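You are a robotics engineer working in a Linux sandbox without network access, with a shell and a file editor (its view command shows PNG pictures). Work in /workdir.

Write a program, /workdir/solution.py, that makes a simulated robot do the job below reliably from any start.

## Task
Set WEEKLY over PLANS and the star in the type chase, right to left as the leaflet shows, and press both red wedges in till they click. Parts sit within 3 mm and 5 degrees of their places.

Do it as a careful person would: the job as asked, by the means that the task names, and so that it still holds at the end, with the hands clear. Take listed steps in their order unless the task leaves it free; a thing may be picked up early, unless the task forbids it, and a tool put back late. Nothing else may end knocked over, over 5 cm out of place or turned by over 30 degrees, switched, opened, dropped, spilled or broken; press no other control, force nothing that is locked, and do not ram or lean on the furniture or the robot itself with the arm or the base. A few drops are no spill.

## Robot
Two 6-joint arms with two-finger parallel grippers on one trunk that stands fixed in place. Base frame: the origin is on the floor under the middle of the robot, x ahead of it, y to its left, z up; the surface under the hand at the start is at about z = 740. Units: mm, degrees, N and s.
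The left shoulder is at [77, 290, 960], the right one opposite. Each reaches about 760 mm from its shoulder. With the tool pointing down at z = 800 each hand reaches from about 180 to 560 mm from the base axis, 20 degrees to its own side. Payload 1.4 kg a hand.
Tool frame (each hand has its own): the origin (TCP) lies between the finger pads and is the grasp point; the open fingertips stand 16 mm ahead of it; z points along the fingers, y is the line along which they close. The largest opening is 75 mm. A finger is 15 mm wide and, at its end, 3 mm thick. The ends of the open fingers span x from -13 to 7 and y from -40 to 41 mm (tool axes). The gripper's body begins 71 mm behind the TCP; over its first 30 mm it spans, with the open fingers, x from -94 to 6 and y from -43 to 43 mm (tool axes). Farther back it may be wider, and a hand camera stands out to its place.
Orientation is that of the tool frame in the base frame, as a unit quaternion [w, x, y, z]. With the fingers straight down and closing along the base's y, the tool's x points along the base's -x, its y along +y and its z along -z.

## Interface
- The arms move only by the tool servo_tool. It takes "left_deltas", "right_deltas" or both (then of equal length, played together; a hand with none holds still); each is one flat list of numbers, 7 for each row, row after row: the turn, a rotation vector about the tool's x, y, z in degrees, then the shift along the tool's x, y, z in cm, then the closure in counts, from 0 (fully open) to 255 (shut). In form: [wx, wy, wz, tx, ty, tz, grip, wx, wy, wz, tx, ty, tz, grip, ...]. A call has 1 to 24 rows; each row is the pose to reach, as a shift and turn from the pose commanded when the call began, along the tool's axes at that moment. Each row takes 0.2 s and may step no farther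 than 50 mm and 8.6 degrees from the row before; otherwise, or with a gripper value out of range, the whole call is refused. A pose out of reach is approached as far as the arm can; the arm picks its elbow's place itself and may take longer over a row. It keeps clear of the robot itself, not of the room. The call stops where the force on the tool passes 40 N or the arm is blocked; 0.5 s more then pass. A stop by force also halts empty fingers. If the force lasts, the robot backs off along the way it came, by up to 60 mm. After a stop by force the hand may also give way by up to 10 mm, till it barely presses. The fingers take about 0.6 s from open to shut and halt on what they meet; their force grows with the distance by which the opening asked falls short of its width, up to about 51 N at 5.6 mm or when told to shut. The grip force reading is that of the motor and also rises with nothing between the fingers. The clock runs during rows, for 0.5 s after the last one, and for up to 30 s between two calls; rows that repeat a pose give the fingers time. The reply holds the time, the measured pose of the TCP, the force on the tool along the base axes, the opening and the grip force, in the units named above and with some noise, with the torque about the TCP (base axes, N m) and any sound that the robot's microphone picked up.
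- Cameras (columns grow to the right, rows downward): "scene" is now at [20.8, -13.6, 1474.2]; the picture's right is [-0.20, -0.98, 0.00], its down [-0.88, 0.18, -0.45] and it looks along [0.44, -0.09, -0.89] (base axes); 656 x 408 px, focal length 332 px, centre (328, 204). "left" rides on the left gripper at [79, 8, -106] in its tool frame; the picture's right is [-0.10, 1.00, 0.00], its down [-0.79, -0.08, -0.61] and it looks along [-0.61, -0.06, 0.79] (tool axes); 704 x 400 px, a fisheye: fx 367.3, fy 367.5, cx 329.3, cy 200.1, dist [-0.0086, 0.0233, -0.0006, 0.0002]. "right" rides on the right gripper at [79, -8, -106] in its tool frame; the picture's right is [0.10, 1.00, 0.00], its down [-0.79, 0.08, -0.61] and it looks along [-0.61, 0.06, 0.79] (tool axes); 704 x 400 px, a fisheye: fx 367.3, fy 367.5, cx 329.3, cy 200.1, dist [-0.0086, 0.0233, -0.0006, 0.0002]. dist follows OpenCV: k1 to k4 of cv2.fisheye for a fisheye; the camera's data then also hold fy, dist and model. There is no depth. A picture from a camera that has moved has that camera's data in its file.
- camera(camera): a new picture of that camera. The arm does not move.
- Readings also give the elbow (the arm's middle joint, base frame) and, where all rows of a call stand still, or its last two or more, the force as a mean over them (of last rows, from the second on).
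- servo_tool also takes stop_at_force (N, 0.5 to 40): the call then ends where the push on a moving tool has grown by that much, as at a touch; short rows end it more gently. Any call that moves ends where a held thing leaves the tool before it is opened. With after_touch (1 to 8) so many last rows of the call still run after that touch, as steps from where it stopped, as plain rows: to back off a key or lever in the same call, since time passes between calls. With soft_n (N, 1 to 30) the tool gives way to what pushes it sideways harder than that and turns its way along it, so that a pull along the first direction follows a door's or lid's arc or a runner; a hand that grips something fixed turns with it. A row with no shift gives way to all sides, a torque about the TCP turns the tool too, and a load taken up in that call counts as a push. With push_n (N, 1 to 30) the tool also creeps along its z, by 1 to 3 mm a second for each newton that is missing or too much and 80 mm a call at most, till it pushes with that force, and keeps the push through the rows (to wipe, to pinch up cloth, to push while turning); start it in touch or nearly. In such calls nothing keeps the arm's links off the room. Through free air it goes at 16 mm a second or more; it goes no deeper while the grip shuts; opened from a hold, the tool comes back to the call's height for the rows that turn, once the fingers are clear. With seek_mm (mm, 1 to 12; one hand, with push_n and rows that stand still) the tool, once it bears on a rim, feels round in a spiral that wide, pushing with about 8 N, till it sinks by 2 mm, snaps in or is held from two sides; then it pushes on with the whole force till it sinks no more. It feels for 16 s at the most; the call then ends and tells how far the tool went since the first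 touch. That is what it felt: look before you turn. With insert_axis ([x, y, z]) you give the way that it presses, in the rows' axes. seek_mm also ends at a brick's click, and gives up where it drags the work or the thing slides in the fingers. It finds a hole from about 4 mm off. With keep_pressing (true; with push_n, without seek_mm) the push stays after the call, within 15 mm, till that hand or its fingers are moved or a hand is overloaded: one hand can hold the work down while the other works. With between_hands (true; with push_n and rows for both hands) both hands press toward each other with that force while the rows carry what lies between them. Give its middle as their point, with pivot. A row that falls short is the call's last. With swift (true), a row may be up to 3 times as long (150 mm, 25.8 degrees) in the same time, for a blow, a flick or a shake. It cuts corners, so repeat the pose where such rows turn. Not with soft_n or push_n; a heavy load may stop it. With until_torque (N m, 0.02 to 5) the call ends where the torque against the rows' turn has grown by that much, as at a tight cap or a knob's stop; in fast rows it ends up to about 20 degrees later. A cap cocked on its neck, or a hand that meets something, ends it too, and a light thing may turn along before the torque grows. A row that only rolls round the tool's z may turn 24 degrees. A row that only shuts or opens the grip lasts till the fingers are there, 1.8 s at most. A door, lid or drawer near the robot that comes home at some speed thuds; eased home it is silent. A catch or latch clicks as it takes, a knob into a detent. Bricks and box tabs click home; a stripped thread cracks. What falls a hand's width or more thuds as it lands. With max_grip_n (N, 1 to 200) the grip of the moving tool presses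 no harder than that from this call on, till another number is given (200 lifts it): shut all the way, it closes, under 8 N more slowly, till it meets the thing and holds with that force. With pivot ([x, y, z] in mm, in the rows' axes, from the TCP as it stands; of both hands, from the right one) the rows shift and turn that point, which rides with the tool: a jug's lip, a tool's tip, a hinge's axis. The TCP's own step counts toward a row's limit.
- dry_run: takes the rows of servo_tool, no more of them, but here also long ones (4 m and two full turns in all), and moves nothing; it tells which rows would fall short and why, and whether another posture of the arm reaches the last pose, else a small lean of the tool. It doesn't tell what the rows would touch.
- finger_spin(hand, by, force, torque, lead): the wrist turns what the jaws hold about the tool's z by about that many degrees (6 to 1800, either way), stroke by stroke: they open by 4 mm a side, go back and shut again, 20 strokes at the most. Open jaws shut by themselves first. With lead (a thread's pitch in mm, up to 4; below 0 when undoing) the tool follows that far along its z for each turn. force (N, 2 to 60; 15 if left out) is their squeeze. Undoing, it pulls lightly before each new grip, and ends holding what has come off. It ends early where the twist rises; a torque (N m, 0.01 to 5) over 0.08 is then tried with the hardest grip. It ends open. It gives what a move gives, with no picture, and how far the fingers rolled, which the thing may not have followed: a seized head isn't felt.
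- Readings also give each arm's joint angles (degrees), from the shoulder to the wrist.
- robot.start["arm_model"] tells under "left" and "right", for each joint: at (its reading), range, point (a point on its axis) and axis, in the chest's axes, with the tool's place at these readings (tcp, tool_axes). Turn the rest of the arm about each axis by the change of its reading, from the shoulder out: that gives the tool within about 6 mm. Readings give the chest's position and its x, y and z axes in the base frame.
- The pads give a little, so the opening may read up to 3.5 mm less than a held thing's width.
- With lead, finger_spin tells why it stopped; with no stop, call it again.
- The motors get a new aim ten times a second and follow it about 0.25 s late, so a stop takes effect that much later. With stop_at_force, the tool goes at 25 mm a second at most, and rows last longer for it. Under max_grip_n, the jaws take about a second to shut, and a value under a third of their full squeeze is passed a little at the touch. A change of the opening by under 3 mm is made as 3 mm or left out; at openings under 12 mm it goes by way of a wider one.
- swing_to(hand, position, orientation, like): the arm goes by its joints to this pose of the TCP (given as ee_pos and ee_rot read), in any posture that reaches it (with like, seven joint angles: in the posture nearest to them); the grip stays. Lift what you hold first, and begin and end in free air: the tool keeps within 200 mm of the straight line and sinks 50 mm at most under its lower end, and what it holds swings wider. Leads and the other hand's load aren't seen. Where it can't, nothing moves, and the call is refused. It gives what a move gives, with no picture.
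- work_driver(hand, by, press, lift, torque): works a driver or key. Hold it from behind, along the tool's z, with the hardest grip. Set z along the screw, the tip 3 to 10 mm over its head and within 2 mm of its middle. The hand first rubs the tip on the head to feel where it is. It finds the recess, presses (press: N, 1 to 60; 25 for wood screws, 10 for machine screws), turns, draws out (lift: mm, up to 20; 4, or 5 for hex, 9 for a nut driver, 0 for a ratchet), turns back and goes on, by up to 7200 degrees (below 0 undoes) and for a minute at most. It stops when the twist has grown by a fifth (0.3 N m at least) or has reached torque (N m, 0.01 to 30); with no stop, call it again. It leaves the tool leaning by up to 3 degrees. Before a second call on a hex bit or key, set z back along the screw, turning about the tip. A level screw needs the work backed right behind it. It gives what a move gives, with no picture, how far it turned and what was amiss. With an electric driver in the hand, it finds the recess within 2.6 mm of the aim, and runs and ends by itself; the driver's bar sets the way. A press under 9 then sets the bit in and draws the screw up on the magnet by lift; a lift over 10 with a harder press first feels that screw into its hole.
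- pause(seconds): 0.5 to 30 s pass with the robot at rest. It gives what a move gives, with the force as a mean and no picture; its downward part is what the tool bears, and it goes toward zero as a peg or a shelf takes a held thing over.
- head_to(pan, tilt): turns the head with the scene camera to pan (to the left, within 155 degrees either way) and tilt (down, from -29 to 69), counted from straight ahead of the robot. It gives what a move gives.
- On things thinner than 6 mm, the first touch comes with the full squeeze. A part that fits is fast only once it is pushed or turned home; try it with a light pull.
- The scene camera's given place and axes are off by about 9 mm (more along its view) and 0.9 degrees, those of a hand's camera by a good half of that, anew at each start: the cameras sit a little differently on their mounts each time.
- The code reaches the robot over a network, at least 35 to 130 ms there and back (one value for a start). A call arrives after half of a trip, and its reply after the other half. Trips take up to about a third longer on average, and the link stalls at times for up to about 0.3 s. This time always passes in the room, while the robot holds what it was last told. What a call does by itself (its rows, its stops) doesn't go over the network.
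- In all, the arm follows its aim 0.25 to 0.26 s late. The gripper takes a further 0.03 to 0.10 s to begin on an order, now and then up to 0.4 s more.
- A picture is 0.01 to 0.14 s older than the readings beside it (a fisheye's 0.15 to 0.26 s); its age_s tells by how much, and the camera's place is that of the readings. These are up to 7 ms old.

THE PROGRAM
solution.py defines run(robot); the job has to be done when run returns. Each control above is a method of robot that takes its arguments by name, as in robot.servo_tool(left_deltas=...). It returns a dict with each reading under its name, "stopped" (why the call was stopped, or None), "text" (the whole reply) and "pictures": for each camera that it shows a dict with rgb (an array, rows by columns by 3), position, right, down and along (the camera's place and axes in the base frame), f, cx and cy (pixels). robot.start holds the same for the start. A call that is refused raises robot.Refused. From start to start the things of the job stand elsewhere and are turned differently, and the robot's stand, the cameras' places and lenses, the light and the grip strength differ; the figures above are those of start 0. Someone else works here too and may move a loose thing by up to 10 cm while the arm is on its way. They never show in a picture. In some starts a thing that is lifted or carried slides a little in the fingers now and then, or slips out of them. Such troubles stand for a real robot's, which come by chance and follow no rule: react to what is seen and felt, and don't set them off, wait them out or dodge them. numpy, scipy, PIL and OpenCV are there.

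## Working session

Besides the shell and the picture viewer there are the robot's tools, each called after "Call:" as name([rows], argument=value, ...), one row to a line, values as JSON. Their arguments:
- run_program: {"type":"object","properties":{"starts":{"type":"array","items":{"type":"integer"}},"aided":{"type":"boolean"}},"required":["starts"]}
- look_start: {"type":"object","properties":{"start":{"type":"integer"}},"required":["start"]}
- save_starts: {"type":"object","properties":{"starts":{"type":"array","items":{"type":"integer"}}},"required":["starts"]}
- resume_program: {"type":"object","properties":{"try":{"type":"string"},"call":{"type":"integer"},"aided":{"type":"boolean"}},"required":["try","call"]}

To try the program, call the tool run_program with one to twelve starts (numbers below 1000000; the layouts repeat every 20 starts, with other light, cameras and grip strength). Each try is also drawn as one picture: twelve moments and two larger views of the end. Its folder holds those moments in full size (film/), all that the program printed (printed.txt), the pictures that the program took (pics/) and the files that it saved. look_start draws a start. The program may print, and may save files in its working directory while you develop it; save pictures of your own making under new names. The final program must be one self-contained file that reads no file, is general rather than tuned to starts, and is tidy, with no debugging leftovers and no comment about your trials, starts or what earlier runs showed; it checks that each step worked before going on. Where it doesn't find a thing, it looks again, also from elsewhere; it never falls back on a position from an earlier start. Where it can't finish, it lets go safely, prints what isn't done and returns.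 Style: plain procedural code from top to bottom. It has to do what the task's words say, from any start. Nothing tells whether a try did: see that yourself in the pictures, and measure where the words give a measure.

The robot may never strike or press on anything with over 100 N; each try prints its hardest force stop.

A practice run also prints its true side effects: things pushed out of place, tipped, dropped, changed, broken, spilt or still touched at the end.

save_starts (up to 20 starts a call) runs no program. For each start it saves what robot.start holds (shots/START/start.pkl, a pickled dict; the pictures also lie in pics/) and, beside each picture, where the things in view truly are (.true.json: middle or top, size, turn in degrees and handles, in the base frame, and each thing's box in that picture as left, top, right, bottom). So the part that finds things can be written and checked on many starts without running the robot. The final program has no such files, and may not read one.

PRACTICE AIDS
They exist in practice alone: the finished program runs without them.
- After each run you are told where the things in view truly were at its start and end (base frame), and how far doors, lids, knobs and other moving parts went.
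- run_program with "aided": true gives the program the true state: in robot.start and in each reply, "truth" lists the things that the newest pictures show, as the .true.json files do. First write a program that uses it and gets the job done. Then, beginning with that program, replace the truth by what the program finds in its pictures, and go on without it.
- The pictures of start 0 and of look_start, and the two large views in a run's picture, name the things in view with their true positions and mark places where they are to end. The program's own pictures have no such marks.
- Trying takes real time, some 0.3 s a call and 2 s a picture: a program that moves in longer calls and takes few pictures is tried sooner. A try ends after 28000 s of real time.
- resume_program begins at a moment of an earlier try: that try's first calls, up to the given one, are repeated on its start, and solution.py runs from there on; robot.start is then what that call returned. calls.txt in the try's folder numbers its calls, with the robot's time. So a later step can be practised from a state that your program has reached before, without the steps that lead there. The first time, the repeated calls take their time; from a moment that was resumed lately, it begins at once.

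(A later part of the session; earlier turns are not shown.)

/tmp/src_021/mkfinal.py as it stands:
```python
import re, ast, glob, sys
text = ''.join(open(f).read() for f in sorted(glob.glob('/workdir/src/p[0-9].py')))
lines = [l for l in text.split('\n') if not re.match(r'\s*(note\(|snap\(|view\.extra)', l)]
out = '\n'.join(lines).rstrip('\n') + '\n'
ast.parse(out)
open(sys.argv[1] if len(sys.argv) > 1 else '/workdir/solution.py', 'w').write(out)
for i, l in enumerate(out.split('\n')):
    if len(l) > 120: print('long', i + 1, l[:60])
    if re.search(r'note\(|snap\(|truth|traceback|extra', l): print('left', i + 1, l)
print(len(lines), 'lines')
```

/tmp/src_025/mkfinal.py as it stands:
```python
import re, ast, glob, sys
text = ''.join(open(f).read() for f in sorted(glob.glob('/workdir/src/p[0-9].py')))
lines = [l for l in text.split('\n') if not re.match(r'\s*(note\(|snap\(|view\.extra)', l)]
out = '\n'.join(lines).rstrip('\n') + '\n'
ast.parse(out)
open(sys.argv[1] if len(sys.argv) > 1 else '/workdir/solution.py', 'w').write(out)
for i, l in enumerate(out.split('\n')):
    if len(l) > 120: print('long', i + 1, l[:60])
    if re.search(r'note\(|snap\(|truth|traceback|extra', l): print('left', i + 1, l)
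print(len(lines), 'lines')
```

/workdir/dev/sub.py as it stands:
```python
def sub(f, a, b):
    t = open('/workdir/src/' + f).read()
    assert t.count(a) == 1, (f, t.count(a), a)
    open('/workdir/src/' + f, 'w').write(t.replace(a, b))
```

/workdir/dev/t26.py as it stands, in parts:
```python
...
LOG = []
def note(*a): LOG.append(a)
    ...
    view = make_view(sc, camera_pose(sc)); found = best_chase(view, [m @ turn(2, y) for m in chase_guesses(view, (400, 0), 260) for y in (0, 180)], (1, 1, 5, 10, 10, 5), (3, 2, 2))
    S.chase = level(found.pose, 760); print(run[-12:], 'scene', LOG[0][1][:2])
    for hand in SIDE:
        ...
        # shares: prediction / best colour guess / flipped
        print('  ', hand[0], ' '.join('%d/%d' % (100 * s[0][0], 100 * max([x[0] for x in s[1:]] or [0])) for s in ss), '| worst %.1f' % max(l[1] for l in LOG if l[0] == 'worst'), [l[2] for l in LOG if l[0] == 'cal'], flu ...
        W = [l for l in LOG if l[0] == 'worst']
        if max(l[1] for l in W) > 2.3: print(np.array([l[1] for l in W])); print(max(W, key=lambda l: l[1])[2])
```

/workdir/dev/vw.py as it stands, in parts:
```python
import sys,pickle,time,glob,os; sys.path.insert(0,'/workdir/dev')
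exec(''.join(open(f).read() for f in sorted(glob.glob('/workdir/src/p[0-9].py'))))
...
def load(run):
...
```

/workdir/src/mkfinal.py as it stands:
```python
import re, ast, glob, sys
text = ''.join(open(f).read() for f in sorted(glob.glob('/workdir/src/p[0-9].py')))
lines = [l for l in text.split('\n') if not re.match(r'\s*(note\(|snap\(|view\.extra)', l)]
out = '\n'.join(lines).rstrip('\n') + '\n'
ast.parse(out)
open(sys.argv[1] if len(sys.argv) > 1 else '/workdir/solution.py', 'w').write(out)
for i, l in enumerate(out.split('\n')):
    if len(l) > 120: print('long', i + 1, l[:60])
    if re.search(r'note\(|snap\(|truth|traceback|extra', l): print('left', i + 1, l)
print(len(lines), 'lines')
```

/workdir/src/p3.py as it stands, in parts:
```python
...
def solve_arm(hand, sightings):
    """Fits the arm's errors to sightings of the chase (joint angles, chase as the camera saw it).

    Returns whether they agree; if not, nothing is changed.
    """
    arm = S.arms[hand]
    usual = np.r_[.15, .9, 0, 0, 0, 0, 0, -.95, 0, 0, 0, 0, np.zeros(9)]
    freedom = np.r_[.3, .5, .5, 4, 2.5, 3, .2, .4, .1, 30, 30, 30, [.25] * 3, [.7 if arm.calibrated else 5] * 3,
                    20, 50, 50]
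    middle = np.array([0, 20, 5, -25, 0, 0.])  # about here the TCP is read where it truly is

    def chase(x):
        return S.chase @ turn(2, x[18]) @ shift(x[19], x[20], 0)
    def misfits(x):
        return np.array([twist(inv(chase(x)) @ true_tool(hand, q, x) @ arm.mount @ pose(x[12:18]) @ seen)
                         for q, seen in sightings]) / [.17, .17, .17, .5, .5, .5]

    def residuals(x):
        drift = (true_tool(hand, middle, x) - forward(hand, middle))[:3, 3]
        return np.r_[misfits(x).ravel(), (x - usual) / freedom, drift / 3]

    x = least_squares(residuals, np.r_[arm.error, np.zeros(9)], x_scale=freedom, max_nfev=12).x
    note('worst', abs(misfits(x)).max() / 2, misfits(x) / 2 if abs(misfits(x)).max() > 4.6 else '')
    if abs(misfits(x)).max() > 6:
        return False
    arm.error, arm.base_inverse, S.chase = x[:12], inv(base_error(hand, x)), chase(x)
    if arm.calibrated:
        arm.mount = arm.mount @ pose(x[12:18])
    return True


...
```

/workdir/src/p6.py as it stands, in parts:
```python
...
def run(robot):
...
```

```bash
cd /workdir; python3 - <<'E'
import sys; sys.path.insert(0,'/workdir/dev')
from sub import sub
sub('p3.py', '''        return np.r_[misfits(x).ravel(), (x - usual) / freedom, drift / 3]
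''', '''        misfit = misfits(x).ravel()
        return np.r_[misfit / (1 + (misfit / 4) ** 2) ** .25, (x - usual) / freedom, drift / 3]
''')
sub('p3.py', '''x_scale=freedom, max_nfev=12).x
    note('worst', abs(misfits(x)).max() / 2, misfits(x) / 2 if abs(misfits(x)).max() > 4.6 else '')
    if abs(misfits(x)).max() > 6:
''', '''x_scale=freedom, max_nfev=20).x
    worst = abs(misfits(x)).max(1)
    note('worst', worst.max() / 2, worst / 2)
    if worst.max() > 16 or (worst > 6).sum() > 1:
''')
sub('p3.py', "    Returns whether they agree; if not, nothing is changed.\n", "    Returns whether they agree, but for one that may be a little off; if not, nothing is changed.\n")
t = open('/workdir/dev/t26.py').read()
t = t.replace("[l[2] for l in LOG if l[0] == 'cal'], flush", "[(l[2], l[3][3:6], l[3][9:]) for l in LOG if l[0] == 'cal'], flush").replace("print(run[-12:], 'scene', LOG[0][1][:2])", "print(run[-12:])")
t = t.replace("' '.join('%d/%d' % (100 * s[0][0], 100 * max([x[0] for x in s[1:]] or [0])) for s in ss), ", "").replace("print(np.array([l[1] for l in W])); print(max(W, key=lambda l: l[1])[2])", "print('     ', np.array([l[1] for l in W]), max(W, key=lambda l: l[1])[2])")
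open('/workdir/dev/t26.py', 'w').write(t)
E
cd dev; export OMP_NUM_THREADS=1; (python3 t26.py ../runs/026_start10? ../runs/025_start{23,49} > a.txt 2>&1 &) ; timeout 560 python3 t26.py ../runs/019_start5[2345] ../runs/021_start* ../runs/025_start{63,77} > b.txt 2>&1; sleep 25; cat a.txt b.txt | sed 's/array//g' | cut -c1-130; grep -h " cal " ../runs/025_start{23,49,63,77}/notes.txt | cut -c1-110
```

```text
026_start100
   l | worst 1.9 [(8, ([-3.1,  0.4, -3.9]), ([-9.3, -4.9,  0.1]))]
   r | worst 1.5 [(8, ([-0.4,  2.2, -6.2]), ([  3.4, -11.7,   1. ]))]
026_start101
   l | worst 1.4 [(8, ([-2.4, -0.9, -2.8]), ([-7.5, -0.4,  1.5]))]
   r | worst 2.4 [(8, ([ 4. , -0.7, -1.7]), ([21.4, -0.1, -2.6]))]
      [0.  0.4 1.3 1.4 1.4 1.5 2.  2.3 2.4] [1.7 1.6 0.9 0.8 0.7 0.6 2.4 0.9]
026_start102
   l | worst 1.7 [(8, ([ 2.5,  1. , -0.9]), ([15.3, -4.5, -0.9]))]
   r | worst 4.2 [(8, ([-1.2, -1.1,  1.9]), ([1.3, 3.7, 1.4]))]
      [0.  0.6 1.8 3.  3.5 3.8 3.9 4.2 4.2] [1.3 4.2 0.6 0.7 0.7 0.5 1.1 1.6]
026_start103
   l | worst 1.8 [(8, ([2. , 0.3, 0.9]), ([13.5, -0.9, -0.7]))]
026_start104
   l | worst 2.8 [(8, ([-2.4, -2.4,  0.9]), ([-4.8,  6.6,  4.8]))]
      [0.  0.9 0.8 1.1 2.8 2.2 2.4 2.2 2.1] [2.8 0.8 0.7 0.6 1.4]
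   r | worst 2.1 [(8, ([-0.6,  2.3, -1.5]), ([ 1.4, -8.5,  2.1]))]
026_start105
   l | worst 1.8 [(8, ([0.6, 1. , 0.7]), ([ 4.2, -3. , -2.2]))]
   r | worst 1.2 [(8, ([-3.1, -0.4,  3.5]), ([-9.6,  2.9,  2.1]))]
026_start106
   l | worst 1.1 [(8, ([-2.9, -1. ,  0. ]), ([-11.4,   1.9,   1.5]))]
   r | worst 1.8 [(8, ([ 0.3, -0.2, -0.6]), ([ 4.5, -0.7,  0.2]))]
026_start107
   l | worst 1.3 [(8, ([-0. , -3.2,  0.7]), ([1.1, 9. , 0.2]))]
   r | worst 2.0 [(8, ([-0.6,  0. ,  0.4]), ([ 2.8, -0.5,  0.5]))]
026_start108
   l | worst 2.7 [(8, ([ 1.1,  1.1, -0.6]), ([ 5.4, -4.2, -3.8]))]
      [0.  0.9 1.2 2.  2.  2.  2.7 2.4 2.4] [1.3 0.9 0.5 2.1 1.  0.5 2.7]
   r | worst 2.0 [(8, ([ 3.7,  0.9, -0.6]), ([19.2, -3.6, -3.2]))]
026_start109
   l | worst 1.7 [(8, ([-3.1, -0.1, -3.9]), ([-8.7, -3.5,  3.4]))]
   r | worst 2.2 [(8, ([-1.1,  0.8,  2.5]), ([ 0.2, -1.2,  2. ]))]
/025_start23
   l | worst 1.5 [(8, ([2.1, 0.2, 0.9]), ([11.6, -0.8,  0.5]))]
   r | worst 3.4 [(8, ([ 4.7, -0.4, -3.6]), ([24.5, -2.3, -1.3]))]
      [0.  1.  1.5 2.6 2.9 3.3 3.4 3.3 3.4] [3.4 0.8 0.7 1.  0.7 0.6 0.8]
/025_start49
   l | worst 1.4 [(8, ([-2.8,  0. , -3.8]), ([-9.7, -3.9,  2.7]))]
   r | worst 1.0 [(8, ([-1. ,  0.8,  2.3]), ([-3. , -1.3,  2.5]))]
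/019_start52
   l | worst 1.0 [(8, ([-1.6, -0.6,  4.8]), ([-7.2,  4.5,  2.5]))]
   r | worst 1.2 [(8, ([ 0.5, -1.2,  4.5]), ([4.2, 6.1, 3.6]))]
/019_start53
   l | worst 1.4 [(8, ([-1.3, -2.4,  2.5]), ([-4.4,  7.9,  0.8]))]
   r | worst 2.0 [(8, ([-1.9,  1.7,  2.4]), ([-5.9, -3.7,  3.1]))]
/019_start54
   l | worst 1.4 [(8, ([4.8, 0.4, 2.3]), ([18.9, -0.4, -2.9]))]
   r | worst 1.4 [(8, ([ 2.7,  0.2, -1.1]), ([10.7, -2.4, -2. ]))]
/019_start55
   l | worst 0.9 [(8, ([ 1.7, -0.6,  0.3]), ([11.2,  1.2, -0.3]))]
   FAILED
   r | worst 81.8 []
      [ 0.1  0.4  0.5  0.7  0.9 80.1 77.9 81.8] [ 0.8  0.7  0.3  0.7  1.4 81.8]
/021_start43
   l | worst 1.3 [(8, ([2. , 0.4, 1. ]), ([11.4, -1.2,  0.4]))]
   r | worst 3.2 [(8, ([ 4.2, -0.4, -3.7]), ([23.3, -2.3, -0.1]))]
      [0.  0.9 1.9 2.9 2.5 3.  3.1 3.1 3.2] [3.2 0.7 0.5 0.7 1.2 0.5 0.9 0.6]
/021_start44
   l | worst 5.3 [(6, ([-2. , -2.2,  1.5]), ([-5.9,  6.5,  4.9]))]
      [0.  0.4 0.5 0.5 2.2 5.2 5.3] [1.1 0.3 0.5 0.5 2.2 5.3]
/021_start57
   l | worst 1.2 [(8, ([ 3.2,  1.1, -1.4]), ([10. , -4.9, -2.7]))]
   r | worst 0.9 [(8, ([-2. , -1.3,  1. ]), ([-9.8,  3.7,  3.6]))]
/021_start59
   l | worst 0.8 [(8, ([ 3.9, -0.8,  0. ]), ([16.2,  1.5, -4.1]))]
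   r | worst 1.2 [(8, ([ 0.4, -0.9,  1.3]), ([2.7, 2.7, 1.4]))]
/021_start62
   l | worst 1.6 [(8, ([ 2.2,  1.1, -1. ]), ([12.8, -4.7,  0.5]))]
   r | worst 2.9 [(8, ([-1. , -1.2,  2.1]), ([-1.7,  4.2,  2.5]))]
      [0.  0.6 2.  1.9 2.3 2.6 2.7 2.8 2.9] [0.7 2.9 0.7 0.8 1.3 0.5 0.4 1.2]
/021_start66
   l | worst 0.9 [(8, ([-2.7, -0.7,  0.1]), ([-13.1,   1.3,   1.6]))]
   r | worst 1.2 [(8, ([ 0.9, -0.1, -0.9]), ([ 2.7, -1.2, -1. ]))]
/025_start63
   l | worst 1.4 [(8, ([2.3, 0.5, 1.1]), ([11.5, -1.3, -0.6]))]
   r | worst 2.1 [(8, ([ 4.4, -0.4, -3.6]), ([23.6, -2.2, -0.2]))]
/025_start77
   l | worst 1.3 [(8, ([ 3.3,  1. , -1.4]), ([11.1, -4.6, -3.2]))]
   r | worst 1.0 [(8, ([-1.9, -1.4,  0.6]), ([-9.6,  3.6,  2.7]))]
  49.4 #25 p10 cal left 7 1.23 [ 0.1  0.7  0.6  2.   0.4  0.9  0.1 -0.3 -0.  11.9 -1.3  1.4] [-0.4  0.1 -0.1 -
  94.6 #45 p19 cal right 6 2.93 [ 0.1  1.1  1.2  4.6 -0.5 -3.6  0.1 -1.1 -0.  24.8 -2.2 -1.2] [-0.   0.1 -0.2 
  45.9 #25 p10 cal left 8 1.17 [ 0.1  1.1  0.4 -2.8  0.  -3.8  0.1 -1.1 -0.  -9.7 -3.9  2.8] [-0.7 -0.  -0.5 -
  88.7 #45 p19 cal right 8 0.88 [ 0.2  1.2  0.2 -1.   0.8  2.3 -0.  -1.  -0.  -3.  -1.3  2.5] [-0.3  0.1 -0.7 
  48.7 #25 p10 cal left 8 1.22 [ 0.1  0.6  0.4  2.3  0.5  1.1  0.1 -0.3 -0.  11.6 -1.4 -0.7] [-0.4  0.  -0.2 -
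  94.3 #45 p19 cal right 7 1.79 [ 0.1  1.4  1.2  4.4 -0.5 -3.6  0.  -1.4 -0.  23.9 -2.1 -0.2] [-0.2  0.2  0.4 
  38.4 #23 p10 cal left 8 1.17 [ 0.1  1.1 -0.5  3.3  1.  -1.4  0.  -0.8 -0.  11.1 -4.6 -3.2] [-0.2  0.7 -0.2 -
  80.9 #43 p19 cal right 7 0.88 [ 0.2  1.3 -0.5 -1.8 -1.4  0.6 -0.  -0.8  0.  -9.8  3.6  2.8] [-0.1  0.2  0.3 
```

```bash
cd /workdir; python3 - <<'E'
import glob,gzip,pickle,numpy as np,re,os
for r in sorted(glob.glob('runs/0[12]*')):
    fs=sorted(glob.glob(r+'/snap_*'),key=lambda f:int(re.findall(r'_(\d+)\.pkl',f)[0]))
    if len(fs)<2: continue
    try: P=[pickle.load(gzip.open(f))['chase'][:2,3] for f in fs]
    except Exception as e: print(r,e); continue
    d=np.linalg.norm(np.diff(P,axis=0),axis=1)
    t=open(r+'/notes.txt').read()
    print(r[5:], 'cals',t.count(' cal '), 'max step %.0f'%d.max(), 'not there', t.count('not there'), end=' | ')
E
```

```text
011_start10 cals 2 max step 0 not there 0 | 014_start0 cals 2 max step 3 not there 0 | 014_start10 cals 2 max step 3 not there 12 | 014_start18 cals 2 max step 2 not there 0 | 014_start7 cals 2 max step 4 not there 0 | 015_start10 cals 2 max step 3 not there 0 | 015_start18 cals 2 max step 3 not there 0 | Traceback (most recent call last):
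  File "<stdin>", line 8, in <module>
FileNotFoundError: [Errno 2] No such file or directory: 'runs/015_start24/notes.txt'
```

```bash
cd /workdir; python3 - <<'E'
import glob,gzip,pickle,numpy as np,re,os
for r in sorted(glob.glob('runs/0[12]*')):
    fs=sorted(glob.glob(r+'/snap_*'),key=lambda f:int(re.findall(r'_(\d+)\.pkl',f)[0]))
    if len(fs)<2 or not os.path.exists(r+'/notes.txt'): continue
    try: P=[pickle.load(gzip.open(f))['chase'][:2,3] for f in fs]
    except Exception as e: print(r,e); continue
    d=np.linalg.norm(np.diff(P,axis=0),axis=1)
    t=open(r+'/notes.txt').read()
    print(r[5:].replace('start',''), 'c',t.count(' cal '), 'step %.0f'%d.max(), 'not', t.count('not there'), end=' | ')
E
```

```text
011_10 c 2 step 0 not 0 | 014_0 c 2 step 3 not 0 | 014_10 c 2 step 3 not 12 | 014_18 c 2 step 2 not 0 | 014_7 c 2 step 4 not 0 | 015_10 c 2 step 3 not 0 | 015_18 c 2 step 3 not 0 | 015_26 c 2 step 2 not 0 | 015_28 c 2 step 4 not 0 | 018_28 c 0 step 1 not 0 | 019_41 c 2 step 3 not 0 | 019_42 c 2 step 4 not 0 | 019_43 c 2 step 4 not 1 | 019_44 c 2 step 3 not 0 | 019_45 c 2 step 3 not 1 | 019_49 c 2 step 3 not 0 | 019_51 c 2 step 4 not 0 | 019_52 c 2 step 2 not 0 | 019_53 c 2 step 2 not 0 | 019_54 c 2 step 2 not 1 | 019_55 c 3 step 4 not 0 | 019_56 c 2 step 4 not 0 | 021_43 c 2 step 3 not 4 | 021_44 c 3 step 4 not 1 | 021_57 c 2 step 2 not 1 | 021_59 c 2 step 1 not 1 | 021_62 c 2 step 4 not 1 | 021_66 c 2 step 2 not 3 | 022_41 c 2 step 3 not 0 | 022_43 c 2 step 3 not 3 | 022_49 c 2 step 1 not 1 | 022_52 c 2 step 3 not 0 | 022_59 c 2 step 3 not 1 | 022_63 c 2 step 2 not 0 | 025_23 c 2 step 3 not 0 | 025_46 c 2 step 2 not 0 | 025_47 c 2 step 4 not 0 | 025_49 c 2 step 3 not 0 | 025_50 c 2 step 5 not 2 | 025_58 c 2 step 3 not 1 | 025_63 c 2 step 3 not 2 | 025_77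 c 2 step 2 not 3 | 
```

```bash
cd /workdir; python3 src/mkfinal.py; cp solution.py /tmp/final_b.py; python3 - <<'E'
import cv2,glob,numpy as np
ims=[]
for s in (105,107,100,109):
    fs=sorted(glob.glob(f'/workdir/runs/026_start{s}/pics/*.png'),key=lambda f:int(f.split('/')[-1].split('_')[0]))
    im=cv2.imread(fs[-1]); im=(255*(im/255.)**.7).astype(np.uint8)
    ims.append(cv2.resize(im[0:230,160:520],None,fx=2,fy=2,interpolation=cv2.INTER_CUBIC))
cv2.imwrite('/workdir/v/a.png',np.vstack([np.hstack(ims[:2]),np.hstack(ims[2:])]))
E
```

```text
left 794 def circle_chase(hand, extra_roll):
left 802         goal = viewpoint(hand, S.chase[:3, 3], distance + abs(extra_roll), roll * SIDE[hand] + extra_roll, lean)
left 823     for extra_roll in 0, 20, -20, 40:
left 824         seen = circle_chase(hand, extra_roll)
1932 lines
```

View /workdir/v/a.png

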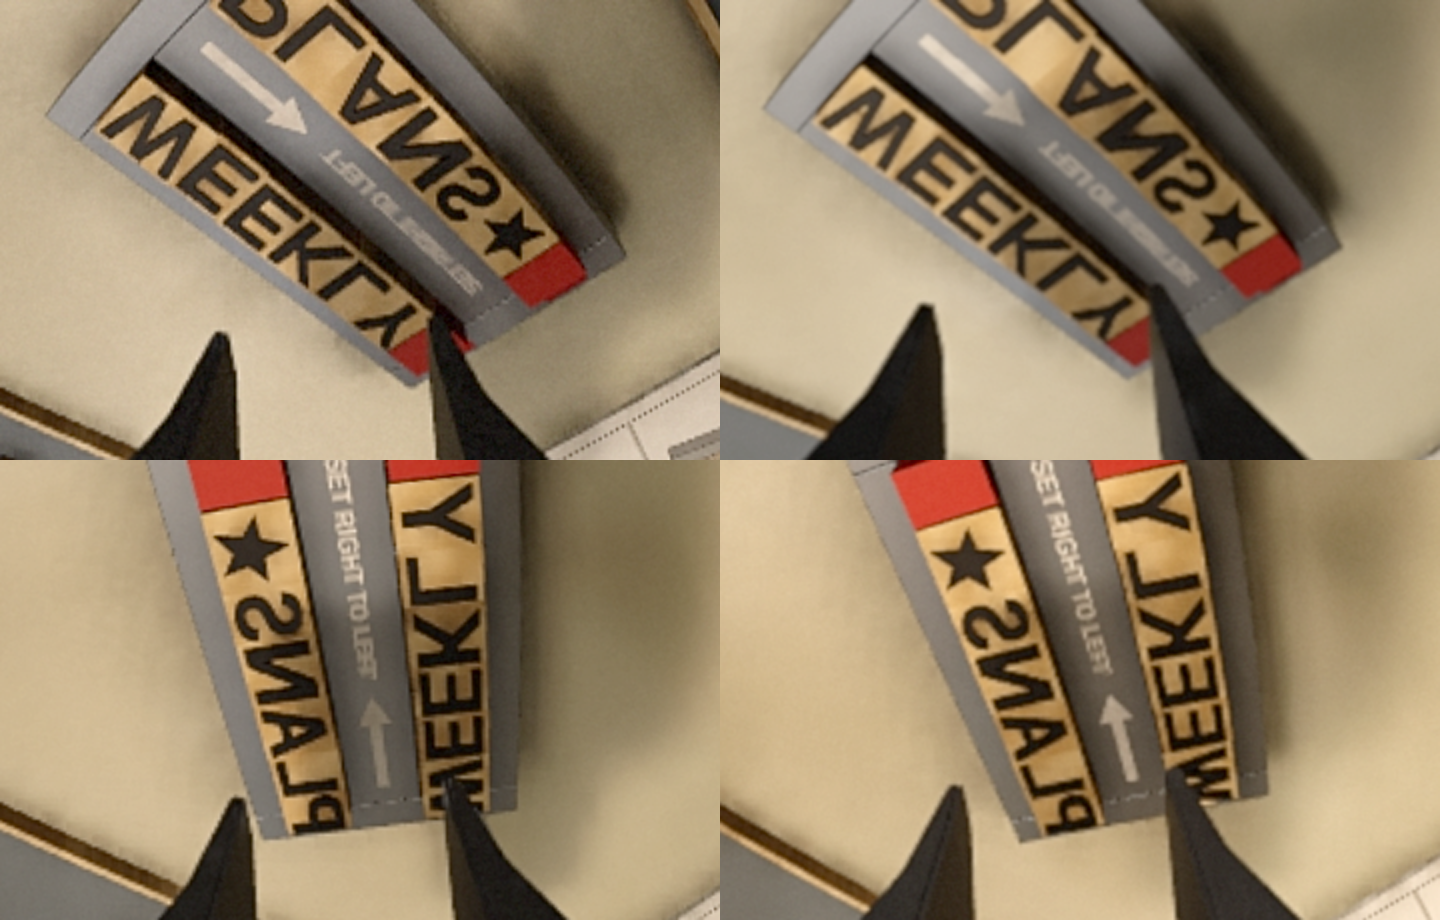

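Call:
run_program(starts=[110,111,112,113,114,115,116,117,118,119,123,143])

```text
start 110: the program ran to its end; ended at 926 s after 470 calls; force stops 0; side effects: none; picture: runs/027_start110/film.png
truly, at the start (base frame, mm): type chase middle [380.0, -7.0, 750.0], turned 39.0 degrees; letter w type block middle [325.0, 207.0, 758.0], turned -130.0 degrees; letter e type block middle [448.0, -384.0, 758.0], turned 92.0 degrees; letter e type block middle [425.0, 170.0, 758.0], turned -74.0 degrees; letter k type block middle [312.0, -314.0, 758.0], turned 63.0 degrees; letter l type block middle [396.0, -378.0, 758.0], turned -20.0 degrees; letter y type block middle [204.0, 317.0, 758.0], turned 157.0 degrees; letter p type block middle [409.0, 216.0, 758.0], turned 57.0 degrees; letter l type block middle [292.0, -425.0, 758.0], turned 29.0 degrees; letter a type block middle [402.0, -432.0, 758.0], turned -35.0 degrees; letter n type block middle [418.0, 261.0, 758.0], turned -84.0 degrees; letter s type block middle [295.0, -222.0, 758.0], turned -9.0 degrees; star type block middle [338.0, 344.0, 758.0], turned -21.0 degrees; locking wedge middle [296.0, 359.0, 755.0], turned -52.0 degrees; locking wedge middle [221.0, 197.0, 756.0], turned 14.0 degrees; letter r type block middle [246.0, -400.0, 758.0], turned -95.0 degrees
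truly, at the end (base frame, mm): type chase middle [379.0, -5.0, 750.0], turned 39.0 degrees; letter w type block middle [409.0, 53.0, 762.0], turned 39.0 degrees; letter e type block middle [375.0, 25.0, 762.0], turned 39.0 degrees; letter e type block middle [390.0, 37.0, 762.0], turned 39.0 degrees; letter k type block middle [359.0, 12.0, 762.0], turned 39.0 degrees; letter l type block middle [430.0, 3.0, 762.0], turned 39.0 degrees; letter y type block middle [327.0, -14.0, 762.0], turned 39.0 degrees; letter p type block middle [445.0, 15.0, 762.0], turned 39.0 degrees; letter l type block middle [343.0, -1.0, 762.0], turned 39.0 degrees; letter a type block middle [414.0, -10.0, 762.0], turned 39.0 degrees; letter n type block middle [396.0, -25.0, 762.0], turned 39.0 degrees; letter s type block middle [380.0, -38.0, 762.0], turned 39.0 degrees; star type block middle [363.0, -53.0, 762.0], turned 39.0 degrees; locking wedge middle [311.0, -27.0, 761.0], turned 40.0 degrees; locking wedge middle [344.0, -67.0, 761.0], turned -141.0 degrees; letter r type block middle [246.0, -400.0, 758.0], turned -95.0 degrees
Not done: the E of WEEKLY is not seen in its place.

start 111: the program ran to its end; ended at 883 s after 441 calls; force stops 0; side effects: none; picture: runs/027_start111/film.png
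truly, at the start (base frame, mm): type chase middle [382.0, 36.0, 750.0], turned -108.0 degrees; letter w type block middle [399.0, 359.0, 758.0], turned -151.0 degrees; letter e type block middle [455.0, -352.0, 758.0], turned -50.0 degrees; letter e type block middle [260.0, 405.0, 758.0], turned 170.0 degrees; letter k type block middle [515.0, -369.0, 758.0], turned 175.0 degrees; letter l type block middle [476.0, -257.0, 758.0], turned -58.0 degrees; letter y type block middle [250.0, 313.0, 758.0], turned 72.0 degrees; letter p type block middle [484.0, 425.0, 758.0], turned -10.0 degrees; letter l type block middle [411.0, -277.0, 758.0], turned -131.0 degrees; letter a type block middle [277.0, -264.0, 758.0], turned 18.0 degrees; letter n type block middle [485.0, 277.0, 758.0], turned -83.0 degrees; letter s type block middle [505.0, -192.0, 758.0], turned -101.0 degrees; star type block middle [361.0, 245.0, 758.0], turned 130.0 degrees; locking wedge middle [304.0, 317.0, 756.0], turned -128.0 degrees; locking wedge middle [315.0, 251.0, 756.0], turned 14.0 degrees; letter r type block middle [326.0, -351.0, 758.0], turned -80.0 degrees
truly, at the end (base frame, mm): type chase middle [382.0, 36.0, 750.0], turned -108.0 degrees; letter w type block middle [387.0, -30.0, 762.0], turned -108.0 degrees; letter e type block middle [401.0, 12.0, 762.0], turned -108.0 degrees; letter e type block middle [395.0, -7.0, 762.0], turned -108.0 degrees; letter k type block middle [408.0, 32.0, 762.0], turned -108.0 degrees; letter l type block middle [343.0, 1.0, 762.0], turned -108.0 degrees; letter y type block middle [420.0, 70.0, 762.0], turned -108.0 degrees; letter p type block middle [336.0, -17.0, 762.0], turned -108.0 degrees; letter l type block middle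 [414.0, 51.0, 762.0], turned -108.0 degrees; letter a type block middle [349.0, 21.0, 762.0], turned -108.0 degrees; letter n type block middle [357.0, 43.0, 762.0], turned 72.0 degrees; letter s type block middle [363.0, 63.0, 762.0], turned -108.0 degrees; star type block middle [370.0, 84.0, 762.0], turned -108.0 degrees; locking wedge middle [427.0, 90.0, 761.0], turned 72.0 degrees; locking wedge middle [377.0, 106.0, 761.0], turned -108.0 degrees; letter t type block middle [298.0, 415.0, 758.0], turned -97.0 degrees
Both lines are set and locked.

start 112: the program ran to its end; ended at 1053 s after 536 calls; force stops 0; side effects: none; picture: runs/027_start112/film.png
truly, at the start (base frame, mm): type chase middle [402.0, -83.0, 750.0], turned -173.0 degrees; letter w type block middle [429.0, 266.0, 758.0], turned 58.0 degrees; letter e type block middle [498.0, -373.0, 758.0], turned 32.0 degrees; letter e type block middle [509.0, 250.0, 758.0], turned -1.0 degrees; letter k type block middle [481.0, -308.0, 758.0], turned -118.0 degrees; letter l type block middle [329.0, -236.0, 758.0], turned 58.0 degrees; letter y type block middle [375.0, 139.0, 758.0], turned -147.0 degrees; letter p type block middle [364.0, 184.0, 758.0], turned 7.0 degrees; letter l type block middle [274.0, -281.0, 758.0], turned 153.0 degrees; letter a type block middle [401.0, -391.0, 758.0], turned -155.0 degrees; letter n type block middle [266.0, 239.0, 758.0], turned -2.0 degrees; letter s type block middle [280.0, -217.0, 758.0], turned -65.0 degrees; star type block middle [426.0, 191.0, 758.0], turned 145.0 degrees; locking wedge middle [269.0, 302.0, 756.0], turned -129.0 degrees; locking wedge middle [298.0, 150.0, 756.0], turned -116.0 degrees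; first type tray middle [384.0, 234.0, 745.0], turned -95.0 degrees
truly, at the end (base frame, mm): type chase middle [402.0, -82.0, 750.0], turned -173.0 degrees; letter w type block middle [345.0, -115.0, 762.0], turned -173.0 degrees; letter e type block middle [369.0, -112.0, 762.0], turned -173.0 degrees; letter e type block middle [388.0, -110.0, 762.0], turned -173.0 degrees; letter k type block middle [409.0, -107.0, 762.0], turned -173.0 degrees; letter l type block middle [354.0, -61.0, 762.0], turned -173.0 degrees; letter y type block middle [449.0, -103.0, 762.0], turned -173.0 degrees; letter p type block middle [335.0, -64.0, 762.0], turned -173.0 degrees; letter l type block middle [430.0, -105.0, 762.0], turned -173.0 degrees; letter a type block middle [374.0, -59.0, 762.0], turned -174.0 degrees; letter n type block middle [398.0, -56.0, 762.0], turned 6.0 degrees; letter s type block middle [419.0, -54.0, 762.0], turned -174.0 degrees; star type block middle [441.0, -52.0, 762.0], turned -174.0 degrees; locking wedge middle [464.0, -49.0, 761.0], turned 6.0 degrees; locking wedge middle [470.0, -101.0, 761.0], turned -173.0 degrees; letter r type block middle [300.0, -395.0, 758.0], turned -84.0 degrees
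Both lines are set and locked.

start 113: the program ran to its end; ended at 946 s after 469 calls; force stops 0; side effects: none; picture: runs/027_start113/film.png
truly, at the start (base frame, mm): type chase middle [315.0, -48.0, 750.0], turned 111.0 degrees; letter w type block middle [322.0, 297.0, 758.0], turned 30.0 degrees; letter e type block middle [449.0, -390.0, 758.0], turned -76.0 degrees; letter e type block middle [362.0, 214.0, 758.0], turned 34.0 degrees; letter k type block middle [261.0, -318.0, 758.0], turned 72.0 degrees; letter l type block middle [341.0, -202.0, 752.0], turned -81.0 degrees; letter y type block middle [256.0, 331.0, 758.0], turned -86.0 degrees; letter p type block middle [437.0, 251.0, 758.0], turned -81.0 degrees; letter l type block middle [334.0, -406.0, 758.0], turned 46.0 degrees; letter a type block middle [393.0, -335.0, 758.0], turned -173.0 degrees; letter n type block middle [374.0, 166.0, 758.0], turned -35.0 degrees; letter s type block middle [302.0, -265.0, 758.0], turned -98.0 degrees; star type block middle [291.0, 246.0, 758.0], turned -29.0 degrees; locking wedge middle [239.0, 244.0, 756.0], turned -172.0 degrees; locking wedge middle [314.0, 139.0, 756.0], turned -49.0 degrees; first type tray middle [343.0, 218.0, 745.0], turned -91.0 degrees
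truly, at the end (base frame, mm): type chase middle [315.0, -48.0, 750.0], turned 110.0 degrees; letter w type block middle [269.0, -1.0, 762.0], turned 110.0 degrees; letter e type block middle [278.0, -23.0, 762.0], turned 110.0 degrees; letter e type block middle [284.0, -42.0, 762.0], turned 110.0 degrees; letter k type block middle [292.0, -61.0, 762.0], turned 110.0 degrees; letter l type block middle [299.0, -81.0, 762.0], turned 110.0 degrees; letter y type block middle [306.0, -99.0, 762.0], turned 110.0 degrees; letter p type block middle [317.0, 22.0, 762.0], turned 110.0 degrees; letter l type block middle [324.0, 4.0, 762.0], turned 110.0 degrees; letter a type block middle [331.0, -16.0, 762.0], turned 110.0 degrees; letter n type block middle [339.0, -38.0, 762.0], turned -70.0 degrees; letter s type block middle [346.0, -58.0, 762.0], turned 110.0 degrees; star type block middle [354.0, -79.0, 762.0], turned 110.0 degrees; locking wedge middle [362.0, -101.0, 761.0], turned -69.0 degrees; locking wedge middle [313.0, -119.0, 761.0], turned -70.0 degrees; letter r type block middle [255.0, -428.0, 758.0], turned -91.0 degrees
Both lines are set and locked.

start 114: the program ran to its end; ended at 1030 s after 551 calls; force stops 0; side effects: none; picture: runs/027_start114/film.png
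truly, at the start (base frame, mm): type chase middle [447.0, -52.0, 750.0], turned 54.0 degrees; letter w type block middle [410.0, 309.0, 758.0], turned -102.0 degrees; letter e type block middle [538.0, -294.0, 758.0], turned -172.0 degrees; letter e type block middle [463.0, 205.0, 758.0], turned -163.0 degrees; letter k type block middle [536.0, -359.0, 758.0], turned 153.0 degrees; letter l type block middle [491.0, -262.0, 758.0], turned 97.0 degrees; letter y type block middle [559.0, 290.0, 758.0], turned 85.0 degrees; letter p type block middle [518.0, 327.0, 758.0], turned -121.0 degrees; letter l type block middle [406.0, -252.0, 758.0], turned 179.0 degrees; letter a type block middle [359.0, -316.0, 758.0], turned 178.0 degrees; letter n type block middle [367.0, 168.0, 758.0], turned -151.0 degrees; letter s type block middle [444.0, -451.0, 758.0], turned 151.0 degrees; star type block middle [455.0, 298.0, 758.0], turned 171.0 degrees; locking wedge middle [356.0, 251.0, 756.0], turned -95.0 degrees; locking wedge middle [318.0, 167.0, 756.0], turned 119.0 degrees; letter t type block middle [364.0, 322.0, 758.0], turned -101.0 degrees
truly, at the end (base frame, mm): type chase middle [446.0, -51.0, 750.0], turned 54.0 degrees; letter w type block middle [461.0, 13.0, 762.0], turned 54.0 degrees; letter e type block middle [435.0, -22.0, 762.0], turned 54.0 degrees; letter e type block middle [446.0, -6.0, 762.0], turned 54.0 degrees; letter k type block middle [422.0, -39.0, 762.0], turned 54.0 degrees; letter l type block middle [410.0, -55.0, 762.0], turned 54.0 degrees; letter y type block middle [398.0, -72.0, 762.0], turned 54.0 degrees; letter p type block middle [505.0, -14.0, 762.0], turned 54.0 degrees; letter l type block middle [494.0,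 -30.0, 762.0], turned 54.0 degrees; letter a type block middle [481.0, -46.0, 762.0], turned 54.0 degrees; letter n type block middle [467.0, -66.0, 762.0], turned -126.0 degrees; letter s type block middle [455.0, -83.0, 762.0], turned 54.0 degrees; star type block middle [442.0, -101.0, 762.0], turned 54.0 degrees; locking wedge middle [386.0, -88.0, 761.0], turned 54.0 degrees; locking wedge middle [428.0, -119.0, 761.0], turned 53.0 degrees; letter r type block middle [359.0, -420.0, 758.0], turned -90.0 degrees
Both lines are set and locked.

start 115: the program ran to its end; ended at 907 s after 477 calls; force stops 0; side effects: none; picture: runs/027_start115/film.png
truly, at the start (base frame, mm): type chase middle [351.0, 15.0, 750.0], turned 177.0 degrees; letter w type block middle [338.0, 378.0, 758.0], turned 14.0 degrees; letter e type block middle [411.0, -247.0, 758.0], turned -118.0 degrees; letter e type block middle [415.0, 423.0, 758.0], turned -174.0 degrees; letter k type block middle [324.0, -287.0, 758.0], turned 110.0 degrees; letter l type block middle [391.0, -324.0, 758.0], turned 12.0 degrees; letter y type block middle [319.0, 266.0, 758.0], turned 37.0 degrees; letter p type block middle [437.0, 375.0, 758.0], turned 159.0 degrees; letter l type block middle [466.0, -226.0, 758.0], turned -145.0 degrees; letter a type block middle [443.0, -151.0, 758.0], turned -15.0 degrees; letter n type block middle [359.0, 223.0, 758.0], turned -170.0 degrees; letter s type block middle [233.0, -187.0, 758.0], turned -148.0 degrees; star type block middle [297.0, 219.0, 758.0], turned -62.0 degrees; locking wedge middle [238.0, 317.0, 756.0], turned 126.0 degrees; locking wedge middle [243.0, 217.0, 756.0], turned 4.0 degrees; letter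 t type block middle [255.0, 387.0, 758.0], turned -88.0 degrees
truly, at the end (base frame, mm): type chase middle [350.0, 15.0, 750.0], turned 177.0 degrees; letter w type block middle [289.0, -9.0, 762.0], turned 178.0 degrees; letter e type block middle [313.0, -9.0, 762.0], turned 178.0 degrees; letter e type block middle [333.0, -10.0, 762.0], turned 178.0 degrees; letter k type block middle [354.0, -11.0, 762.0], turned 178.0 degrees; letter l type block middle [306.0, 43.0, 762.0], turned 177.0 degrees; letter y type block middle [394.0, -13.0, 762.0], turned 178.0 degrees; letter p type block middle [287.0, 44.0, 762.0], turned 177.0 degrees; letter l type block middle [374.0, -12.0, 762.0], turned 178.0 degrees; letter a type block middle [327.0, 42.0, 762.0], turned 177.0 degrees; letter n type block middle [351.0, 41.0, 762.0], turned 177.0 degrees; letter s type block middle [372.0, 40.0, 762.0], turned 178.0 degrees; star type block middle [394.0, 39.0, 762.0], turned 178.0 degrees; locking wedge middle [417.0, 38.0, 761.0], turned 178.0 degrees; locking wedge middle [415.0, -14.0, 761.0], turned -2.0 degrees; letter t type block middle [255.0, 387.0, 758.0], turned -88.0 degrees
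Both lines are set and locked.

start 116: the program ran to its end; ended at 872 s after 447 calls; force stops 0; side effects: none; picture: runs/027_start116/film.png
truly, at the start (base frame, mm): type chase middle [352.0, -5.0, 750.0], turned 28.0 degrees; letter w type block middle [362.0, 340.0, 758.0], turned -160.0 degrees; letter e type block middle [449.0, -304.0, 758.0], turned 179.0 degrees; letter e type block middle [331.0, 390.0, 758.0], turned -162.0 degrees; letter k type block middle [245.0, -219.0, 758.0], turned 35.0 degrees; letter l type block middle [394.0, -305.0, 758.0], turned 121.0 degrees; letter y type block middle [375.0, 237.0, 758.0], turned -118.0 degrees; letter p type block middle [461.0, 370.0, 758.0], turned 178.0 degrees; letter l type block middle [328.0, -401.0, 758.0], turned -115.0 degrees; letter a type block middle [215.0, -334.0, 758.0], turned 68.0 degrees; letter n type block middle [409.0, 349.0, 758.0], turned -113.0 degrees; letter s type block middle [303.0, -267.0, 758.0], turned 41.0 degrees; star type block middle [446.0, 225.0, 758.0], turned 159.0 degrees; locking wedge middle [275.0, 253.0, 756.0], turned 53.0 degrees; locking wedge middle [274.0, 180.0, 756.0], turned -76.0 degrees; letter r type block middle [252.0, -363.0, 758.0], turned -93.0 degrees
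truly, at the end (base frame, mm): type chase middle [352.0, -3.0, 750.0], turned 27.0 degrees; letter w type block middle [394.0, 48.0, 762.0], turned 27.0 degrees; letter e type block middle [355.0, 27.0, 762.0], turned 27.0 degrees; letter e type block middle [372.0, 36.0, 762.0], turned 27.0 degrees; letter k type block middle [336.0, 18.0, 762.0], turned 27.0 degrees; letter l type block middle [404.0, -6.0, 762.0], turned 27.0 degrees; letter y type block middle [300.0, 0.0, 762.0], turned 27.0 degrees; letter p type block middle [421.0, 3.0, 762.0], turned 27.0 degrees; letter l type block middle [318.0, 8.0, 762.0], turned 27.0 degrees; letter a type block middle [386.0, -15.0, 762.0], turned 27.0 degrees; letter n type block middle [365.0, -26.0, 762.0], turned -153.0 degrees; letter s type block middle [346.0, -36.0, 762.0], turned 27.0 degrees; star type block middle [326.0, -45.0, 762.0], turned 27.0 degrees; locking wedge middle [305.0, -56.0, 761.0], turned 26.0 degrees; locking wedge middle [281.0, -10.0, 761.0], turned 28.0 degrees; letter t type block middle [258.0, 355.0, 758.0], turned -95.0 degrees
Both lines are set and locked.

start 117: the program ran to its end; ended at 1046 s after 561 calls; force stops 0; side effects: none; picture: runs/027_start117/film.png
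truly, at the start (base frame, mm): type chase middle [515.0, -86.0, 750.0], turned -12.0 degrees; letter w type block middle [447.0, 232.0, 758.0], turned -173.0 degrees; letter e type block middle [499.0, -370.0, 758.0], turned -120.0 degrees; letter e type block middle [512.0, 167.0, 758.0], turned 180.0 degrees; letter k type block middle [512.0, -446.0, 758.0], turned -92.0 degrees; letter l type block middle [569.0, -325.0, 758.0], turned -147.0 degrees; letter y type block middle [542.0, 108.0, 758.0], turned -26.0 degrees; letter p type block middle [455.0, 174.0, 758.0], turned 56.0 degrees; letter l type block middle [492.0, -526.0, 752.0], turned 68.0 degrees; letter a type block middle [549.0, -401.0, 758.0], turned 113.0 degrees; letter n type block middle [614.0, 344.0, 752.0], turned 18.0 degrees; letter s type block middle [361.0, -283.0, 758.0], turned -74.0 degrees; star type block middle [590.0, 87.0, 758.0], turned 17.0 degrees; locking wedge middle [390.0, 165.0, 756.0], turned -164.0 degrees; locking wedge middle [395.0, 77.0, 756.0], turned -28.0 degrees; letter t type block middle [406.0, 254.0, 758.0], turned -96.0 degrees
truly, at the end (base frame, mm): type chase middle [515.0, -86.0, 750.0], turned -12.0 degrees; letter w type block middle [580.0, -74.0, 762.0], turned -12.0 degrees; letter e type block middle [556.0, -69.0, 762.0], turned -12.0 degrees; letter e type block middle [537.0, -65.0, 762.0], turned -13.0 degrees; letter k type block middle [517.0, -60.0, 762.0], turned -13.0 degrees; letter l type block middle [554.0, -121.0, 762.0], turned -12.0 degrees; letter y type block middle [477.0, -51.0, 762.0], turned -13.0 degrees; letter p type block middle [573.0, -126.0, 762.0], turned -12.0 degrees; letter l type block middle [497.0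, -56.0, 762.0], turned -13.0 degrees; letter a type block middle [534.0, -117.0, 762.0], turned -13.0 degrees; letter n type block middle [511.0, -112.0, 762.0], turned 167.0 degrees; letter s type block middle [490.0, -107.0, 762.0], turned -13.0 degrees; star type block middle [468.0, -103.0, 762.0], turned -13.0 degrees; locking wedge middle [457.0, -47.0, 761.0], turned 168.0 degrees; locking wedge middle [446.0, -98.0, 761.0], turned 167.0 degrees; letter r type block middle [399.0, -437.0, 758.0], turned -86.0 degrees
Both lines are set and locked.

start 118: the program ran to its end; ended at 1056 s after 559 calls; force stops 0; side effects: none; picture: runs/027_start118/film.png
truly, at the start (base frame, mm): type chase middle [487.0, -88.0, 750.0], turned 145.0 degrees; letter w type block middle [386.0, 285.0, 758.0], turned 11.0 degrees; letter e type block middle [451.0, -437.0, 758.0], turned 68.0 degrees; letter e type block middle [592.0, 54.0, 750.0], turned 148.0 degrees; letter k type block middle [473.0, -375.0, 758.0], turned 0.0 degrees; letter l type block middle [596.0, -481.0, 752.0], turned 122.0 degrees; letter y type block middle [303.0, 165.0, 758.0], turned 108.0 degrees; letter p type block middle [493.0, 110.0, 758.0], turned -111.0 degrees; letter l type block middle [504.0, -455.0, 758.0], turned -133.0 degrees; letter a type block middle [543.0, -301.0, 758.0], turned -52.0 degrees; letter n type block middle [411.0, 147.0, 758.0], turned -109.0 degrees; letter s type block middle [412.0, -332.0, 758.0], turned -96.0 degrees; star type block middle [339.0, 116.0, 758.0], turned 164.0 degrees; locking wedge middle [408.0, 204.0, 756.0], turned -159.0 degrees; locking wedge middle [379.0, 48.0, 750.0], turned -151.0 degrees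; letter t type block middle [341.0, 268.0, 758.0], turned -91.0 degrees
truly, at the end (base frame, mm): type chase middle [485.0, -91.0, 750.0], turned 144.0 degrees; letter w type block middle [421.0, -76.0, 762.0], turned 144.0 degrees; letter e type block middle [441.0, -90.0, 762.0], turned 144.0 degrees; letter e type block middle [456.0, -102.0, 762.0], turned 144.0 degrees; letter k type block middle [474.0, -114.0, 762.0], turned 144.0 degrees; letter l type block middle [463.0, -43.0, 762.0], turned 144.0 degrees; letter y type block middle [506.0, -138.0, 762.0], turned 144.0 degrees; letter p type block middle [448.0, -32.0, 762.0], turned 144.0 degrees; letter l type block middle [490.0, -126.0, 762.0], turned 144.0 degrees; letter a type block middle [480.0, -55.0, 762.0], turned 144.0 degrees; letter n type block middle [500.0, -69.0, 762.0], turned 144.0 degrees; letter s type block middle [516.0, -82.0, 762.0], turned 144.0 degrees; star type block middle [535.0, -95.0, 762.0], turned 144.0 degrees; locking wedge middle [553.0, -108.0, 761.0], turned 144.0 degrees; locking wedge middle [523.0, -150.0, 761.0], turned 144.0 degrees; letter r type block middle [362.0, -419.0, 758.0], turned -91.0 degrees
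Both lines are set and locked.

start 119: the program ran to its end; ended at 927 s after 470 calls; force stops 0; side effects: none; picture: runs/027_start119/film.png
truly, at the start (base frame, mm): type chase middle [414.0, 33.0, 750.0], turned 7.0 degrees; letter w type block middle [514.0, 347.0, 758.0], turned 118.0 degrees; letter e type block middle [536.0, -193.0, 758.0], turned 172.0 degrees; letter e type block middle [524.0, 290.0, 758.0], turned -140.0 degrees; letter k type block middle [521.0, -387.0, 752.0], turned 93.0 degrees; letter l type block middle [324.0, -156.0, 758.0], turned -5.0 degrees; letter y type block middle [441.0, 257.0, 758.0], turned -1.0 degrees; letter p type block middle [385.0, 193.0, 758.0], turned 118.0 degrees; letter l type block middle [400.0, -195.0, 758.0], turned 43.0 degrees; letter a type block middle [459.0, -321.0, 758.0], turned 133.0 degrees; letter n type block middle [572.0, 279.0, 758.0], turned 11.0 degrees; letter s type block middle [379.0, -115.0, 758.0], turned 25.0 degrees; star type block middle [510.0, 190.0, 758.0], turned -177.0 degrees; locking wedge middle [407.0, 328.0, 756.0], turned 93.0 degrees; locking wedge middle [380.0, 266.0, 756.0], turned 176.0 degrees; letter t type block middle [382.0, 374.0, 758.0], turned -95.0 degrees
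truly, at the end (base frame, mm): type chase middle [414.0, 33.0, 750.0], turned 7.0 degrees; letter w type block middle [471.0, 67.0, 762.0], turned 7.0 degrees; letter e type block middle [427.0, 61.0, 762.0], turned 7.0 degrees; letter e type block middle [447.0, 63.0, 762.0], turned 7.0 degrees; letter k type block middle [407.0, 58.0, 762.0], turned 7.0 degrees; letter l type block middle [386.0, 56.0, 762.0], turned 7.0 degrees; letter y type block middle [366.0, 54.0, 762.0], turned 7.0 degrees; letter p type block middle [481.0, 15.0, 762.0], turned 7.0 degrees; letter l type block middle [462.0, 13.0, 762.0], turned 7.0 degrees; letter a type block middle [442.0, 10.0, 762.0], turned 7.0 degrees; letter n type block middle [418.0, 8.0, 762.0], turned 7.0 degrees; letter s type block middle [397.0, 5.0, 762.0], turned 7.0 degrees; star type block middle [375.0, 2.0, 762.0], turned 7.0 degrees; locking wedge middle [346.0, 51.0, 761.0], turned -173.0 degrees; locking wedge middle [352.0, -1.0, 761.0], turned -173.0 degrees; letter t type block middle [382.0, 374.0, 758.0], turned -95.0 degrees
Both lines are set and locked.

start 123: the program ran to its end; ended at 939 s after 474 calls; force stops 0; side effects: none; picture: runs/027_start123/film.png
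truly, at the start (base frame, mm): type chase middle [278.0, 25.0, 750.0], turned 55.0 degrees; letter w type block middle [317.0, 431.0, 758.0], turned 62.0 degrees; letter e type block middle [382.0, -230.0, 758.0], turned 84.0 degrees; letter e type block middle [289.0, 227.0, 758.0], turned 116.0 degrees; letter k type block middle [289.0, -297.0, 758.0], turned 142.0 degrees; letter l type block middle [400.0, -179.0, 758.0], turned -19.0 degrees; letter y type block middle [453.0, 376.0, 758.0], turned -129.0 degrees; letter p type block middle [465.0, 309.0, 758.0], turned 71.0 degrees; letter l type block middle [224.0, -193.0, 758.0], turned 45.0 degrees; letter a type block middle [335.0, -278.0, 758.0], turned -139.0 degrees; letter n type block middle [417.0, 324.0, 758.0], turned -67.0 degrees; letter s type block middle [276.0, -173.0, 758.0], turned -177.0 degrees; star type block middle [337.0, 309.0, 758.0], turned 6.0 degrees; locking wedge middle [291.0, 345.0, 756.0], turned -131.0 degrees; locking wedge middle [270.0, 264.0, 756.0], turned -86.0 degrees; first type tray middle [344.0, 340.0, 745.0], turned -86.0 degrees
truly, at the end (base frame, mm): type chase middle [306.0, 24.0, 750.0], turned 54.0 degrees; letter w type block middle [320.0, 88.0, 762.0], turned 54.0 degrees; letter e type block middle [306.0, 69.0, 762.0], turned 54.0 degrees; letter e type block middle [295.0, 53.0, 762.0], turned 54.0 degrees; letter k type block middle [282.0, 36.0, 762.0], turned 54.0 degrees; letter l type block middle [270.0, 19.0, 762.0], turned 54.0 degrees; letter y type block middle [258.0, 3.0, 762.0], turned 54.0 degrees; letter p type block middle [365.0, 61.0, 762.0], turned 54.0 degrees; letter l type block middle [354.0, 46.0, 762.0], turned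 54.0 degrees; letter a type block middle [341.0, 29.0, 762.0], turned 54.0 degrees; letter n type block middle [328.0, 10.0, 762.0], turned 54.0 degrees; letter s type block middle [315.0, -7.0, 762.0], turned 54.0 degrees; star type block middle [302.0, -25.0, 762.0], turned 54.0 degrees; locking wedge middle [289.0, -44.0, 761.0], turned -126.0 degrees; locking wedge middle [246.0, -14.0, 761.0], turned 54.0 degrees; letter t type block middle [262.0, 407.0, 758.0], turned -91.0 degrees
Both lines are set and locked.

start 143: the program ran to its end; ended at 901 s after 461 calls; force stops 0; side effects: none; picture: runs/027_start143/film.png
truly, at the start (base frame, mm): type chase middle [278.0, 25.0, 750.0], turned 55.0 degrees; letter w type block middle [317.0, 431.0, 758.0], turned 62.0 degrees; letter e type block middle [382.0, -230.0, 758.0], turned 84.0 degrees; letter e type block middle [289.0, 227.0, 758.0], turned 116.0 degrees; letter k type block middle [289.0, -297.0, 758.0], turned 142.0 degrees; letter l type block middle [400.0, -179.0, 758.0], turned -19.0 degrees; letter y type block middle [453.0, 376.0, 758.0], turned -129.0 degrees; letter p type block middle [465.0, 309.0, 758.0], turned 71.0 degrees; letter l type block middle [224.0, -193.0, 758.0], turned 45.0 degrees; letter a type block middle [335.0, -278.0, 758.0], turned -139.0 degrees; letter n type block middle [417.0, 324.0, 758.0], turned -67.0 degrees; letter s type block middle [276.0, -173.0, 758.0], turned -177.0 degrees; star type block middle [337.0, 309.0, 758.0], turned 6.0 degrees; locking wedge middle [291.0, 345.0, 756.0], turned -131.0 degrees; locking wedge middle [270.0, 264.0, 756.0], turned -86.0 degrees; letter t type block middle [262.0, 407.0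, 758.0], turned -91.0 degrees
truly, at the end (base frame, mm): type chase middle [310.0, 26.0, 750.0], turned 55.0 degrees; letter w type block middle [324.0, 90.0, 762.0], turned 55.0 degrees; letter e type block middle [310.0, 70.0, 762.0], turned 55.0 degrees; letter e type block middle [299.0, 54.0, 762.0], turned 55.0 degrees; letter k type block middle [286.0, 37.0, 762.0], turned 55.0 degrees; letter l type block middle [275.0, 21.0, 762.0], turned 55.0 degrees; letter y type block middle [263.0, 4.0, 762.0], turned 55.0 degrees; letter p type block middle [369.0, 64.0, 762.0], turned 55.0 degrees; letter l type block middle [358.0, 48.0, 762.0], turned 55.0 degrees; letter a type block middle [346.0, 31.0, 762.0], turned 55.0 degrees; letter n type block middle [332.0, 12.0, 762.0], turned -125.0 degrees; letter s type block middle [320.0, -5.0, 762.0], turned 55.0 degrees; star type block middle [307.0, -24.0, 762.0], turned 55.0 degrees; locking wedge middle [294.0, -43.0, 761.0], turned -125.0 degrees; locking wedge middle [251.0, -13.0, 761.0], turned 55.0 degrees; letter t type block middle [262.0, 407.0, 758.0], turned -91.0 degrees
Both lines are set and locked.
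```

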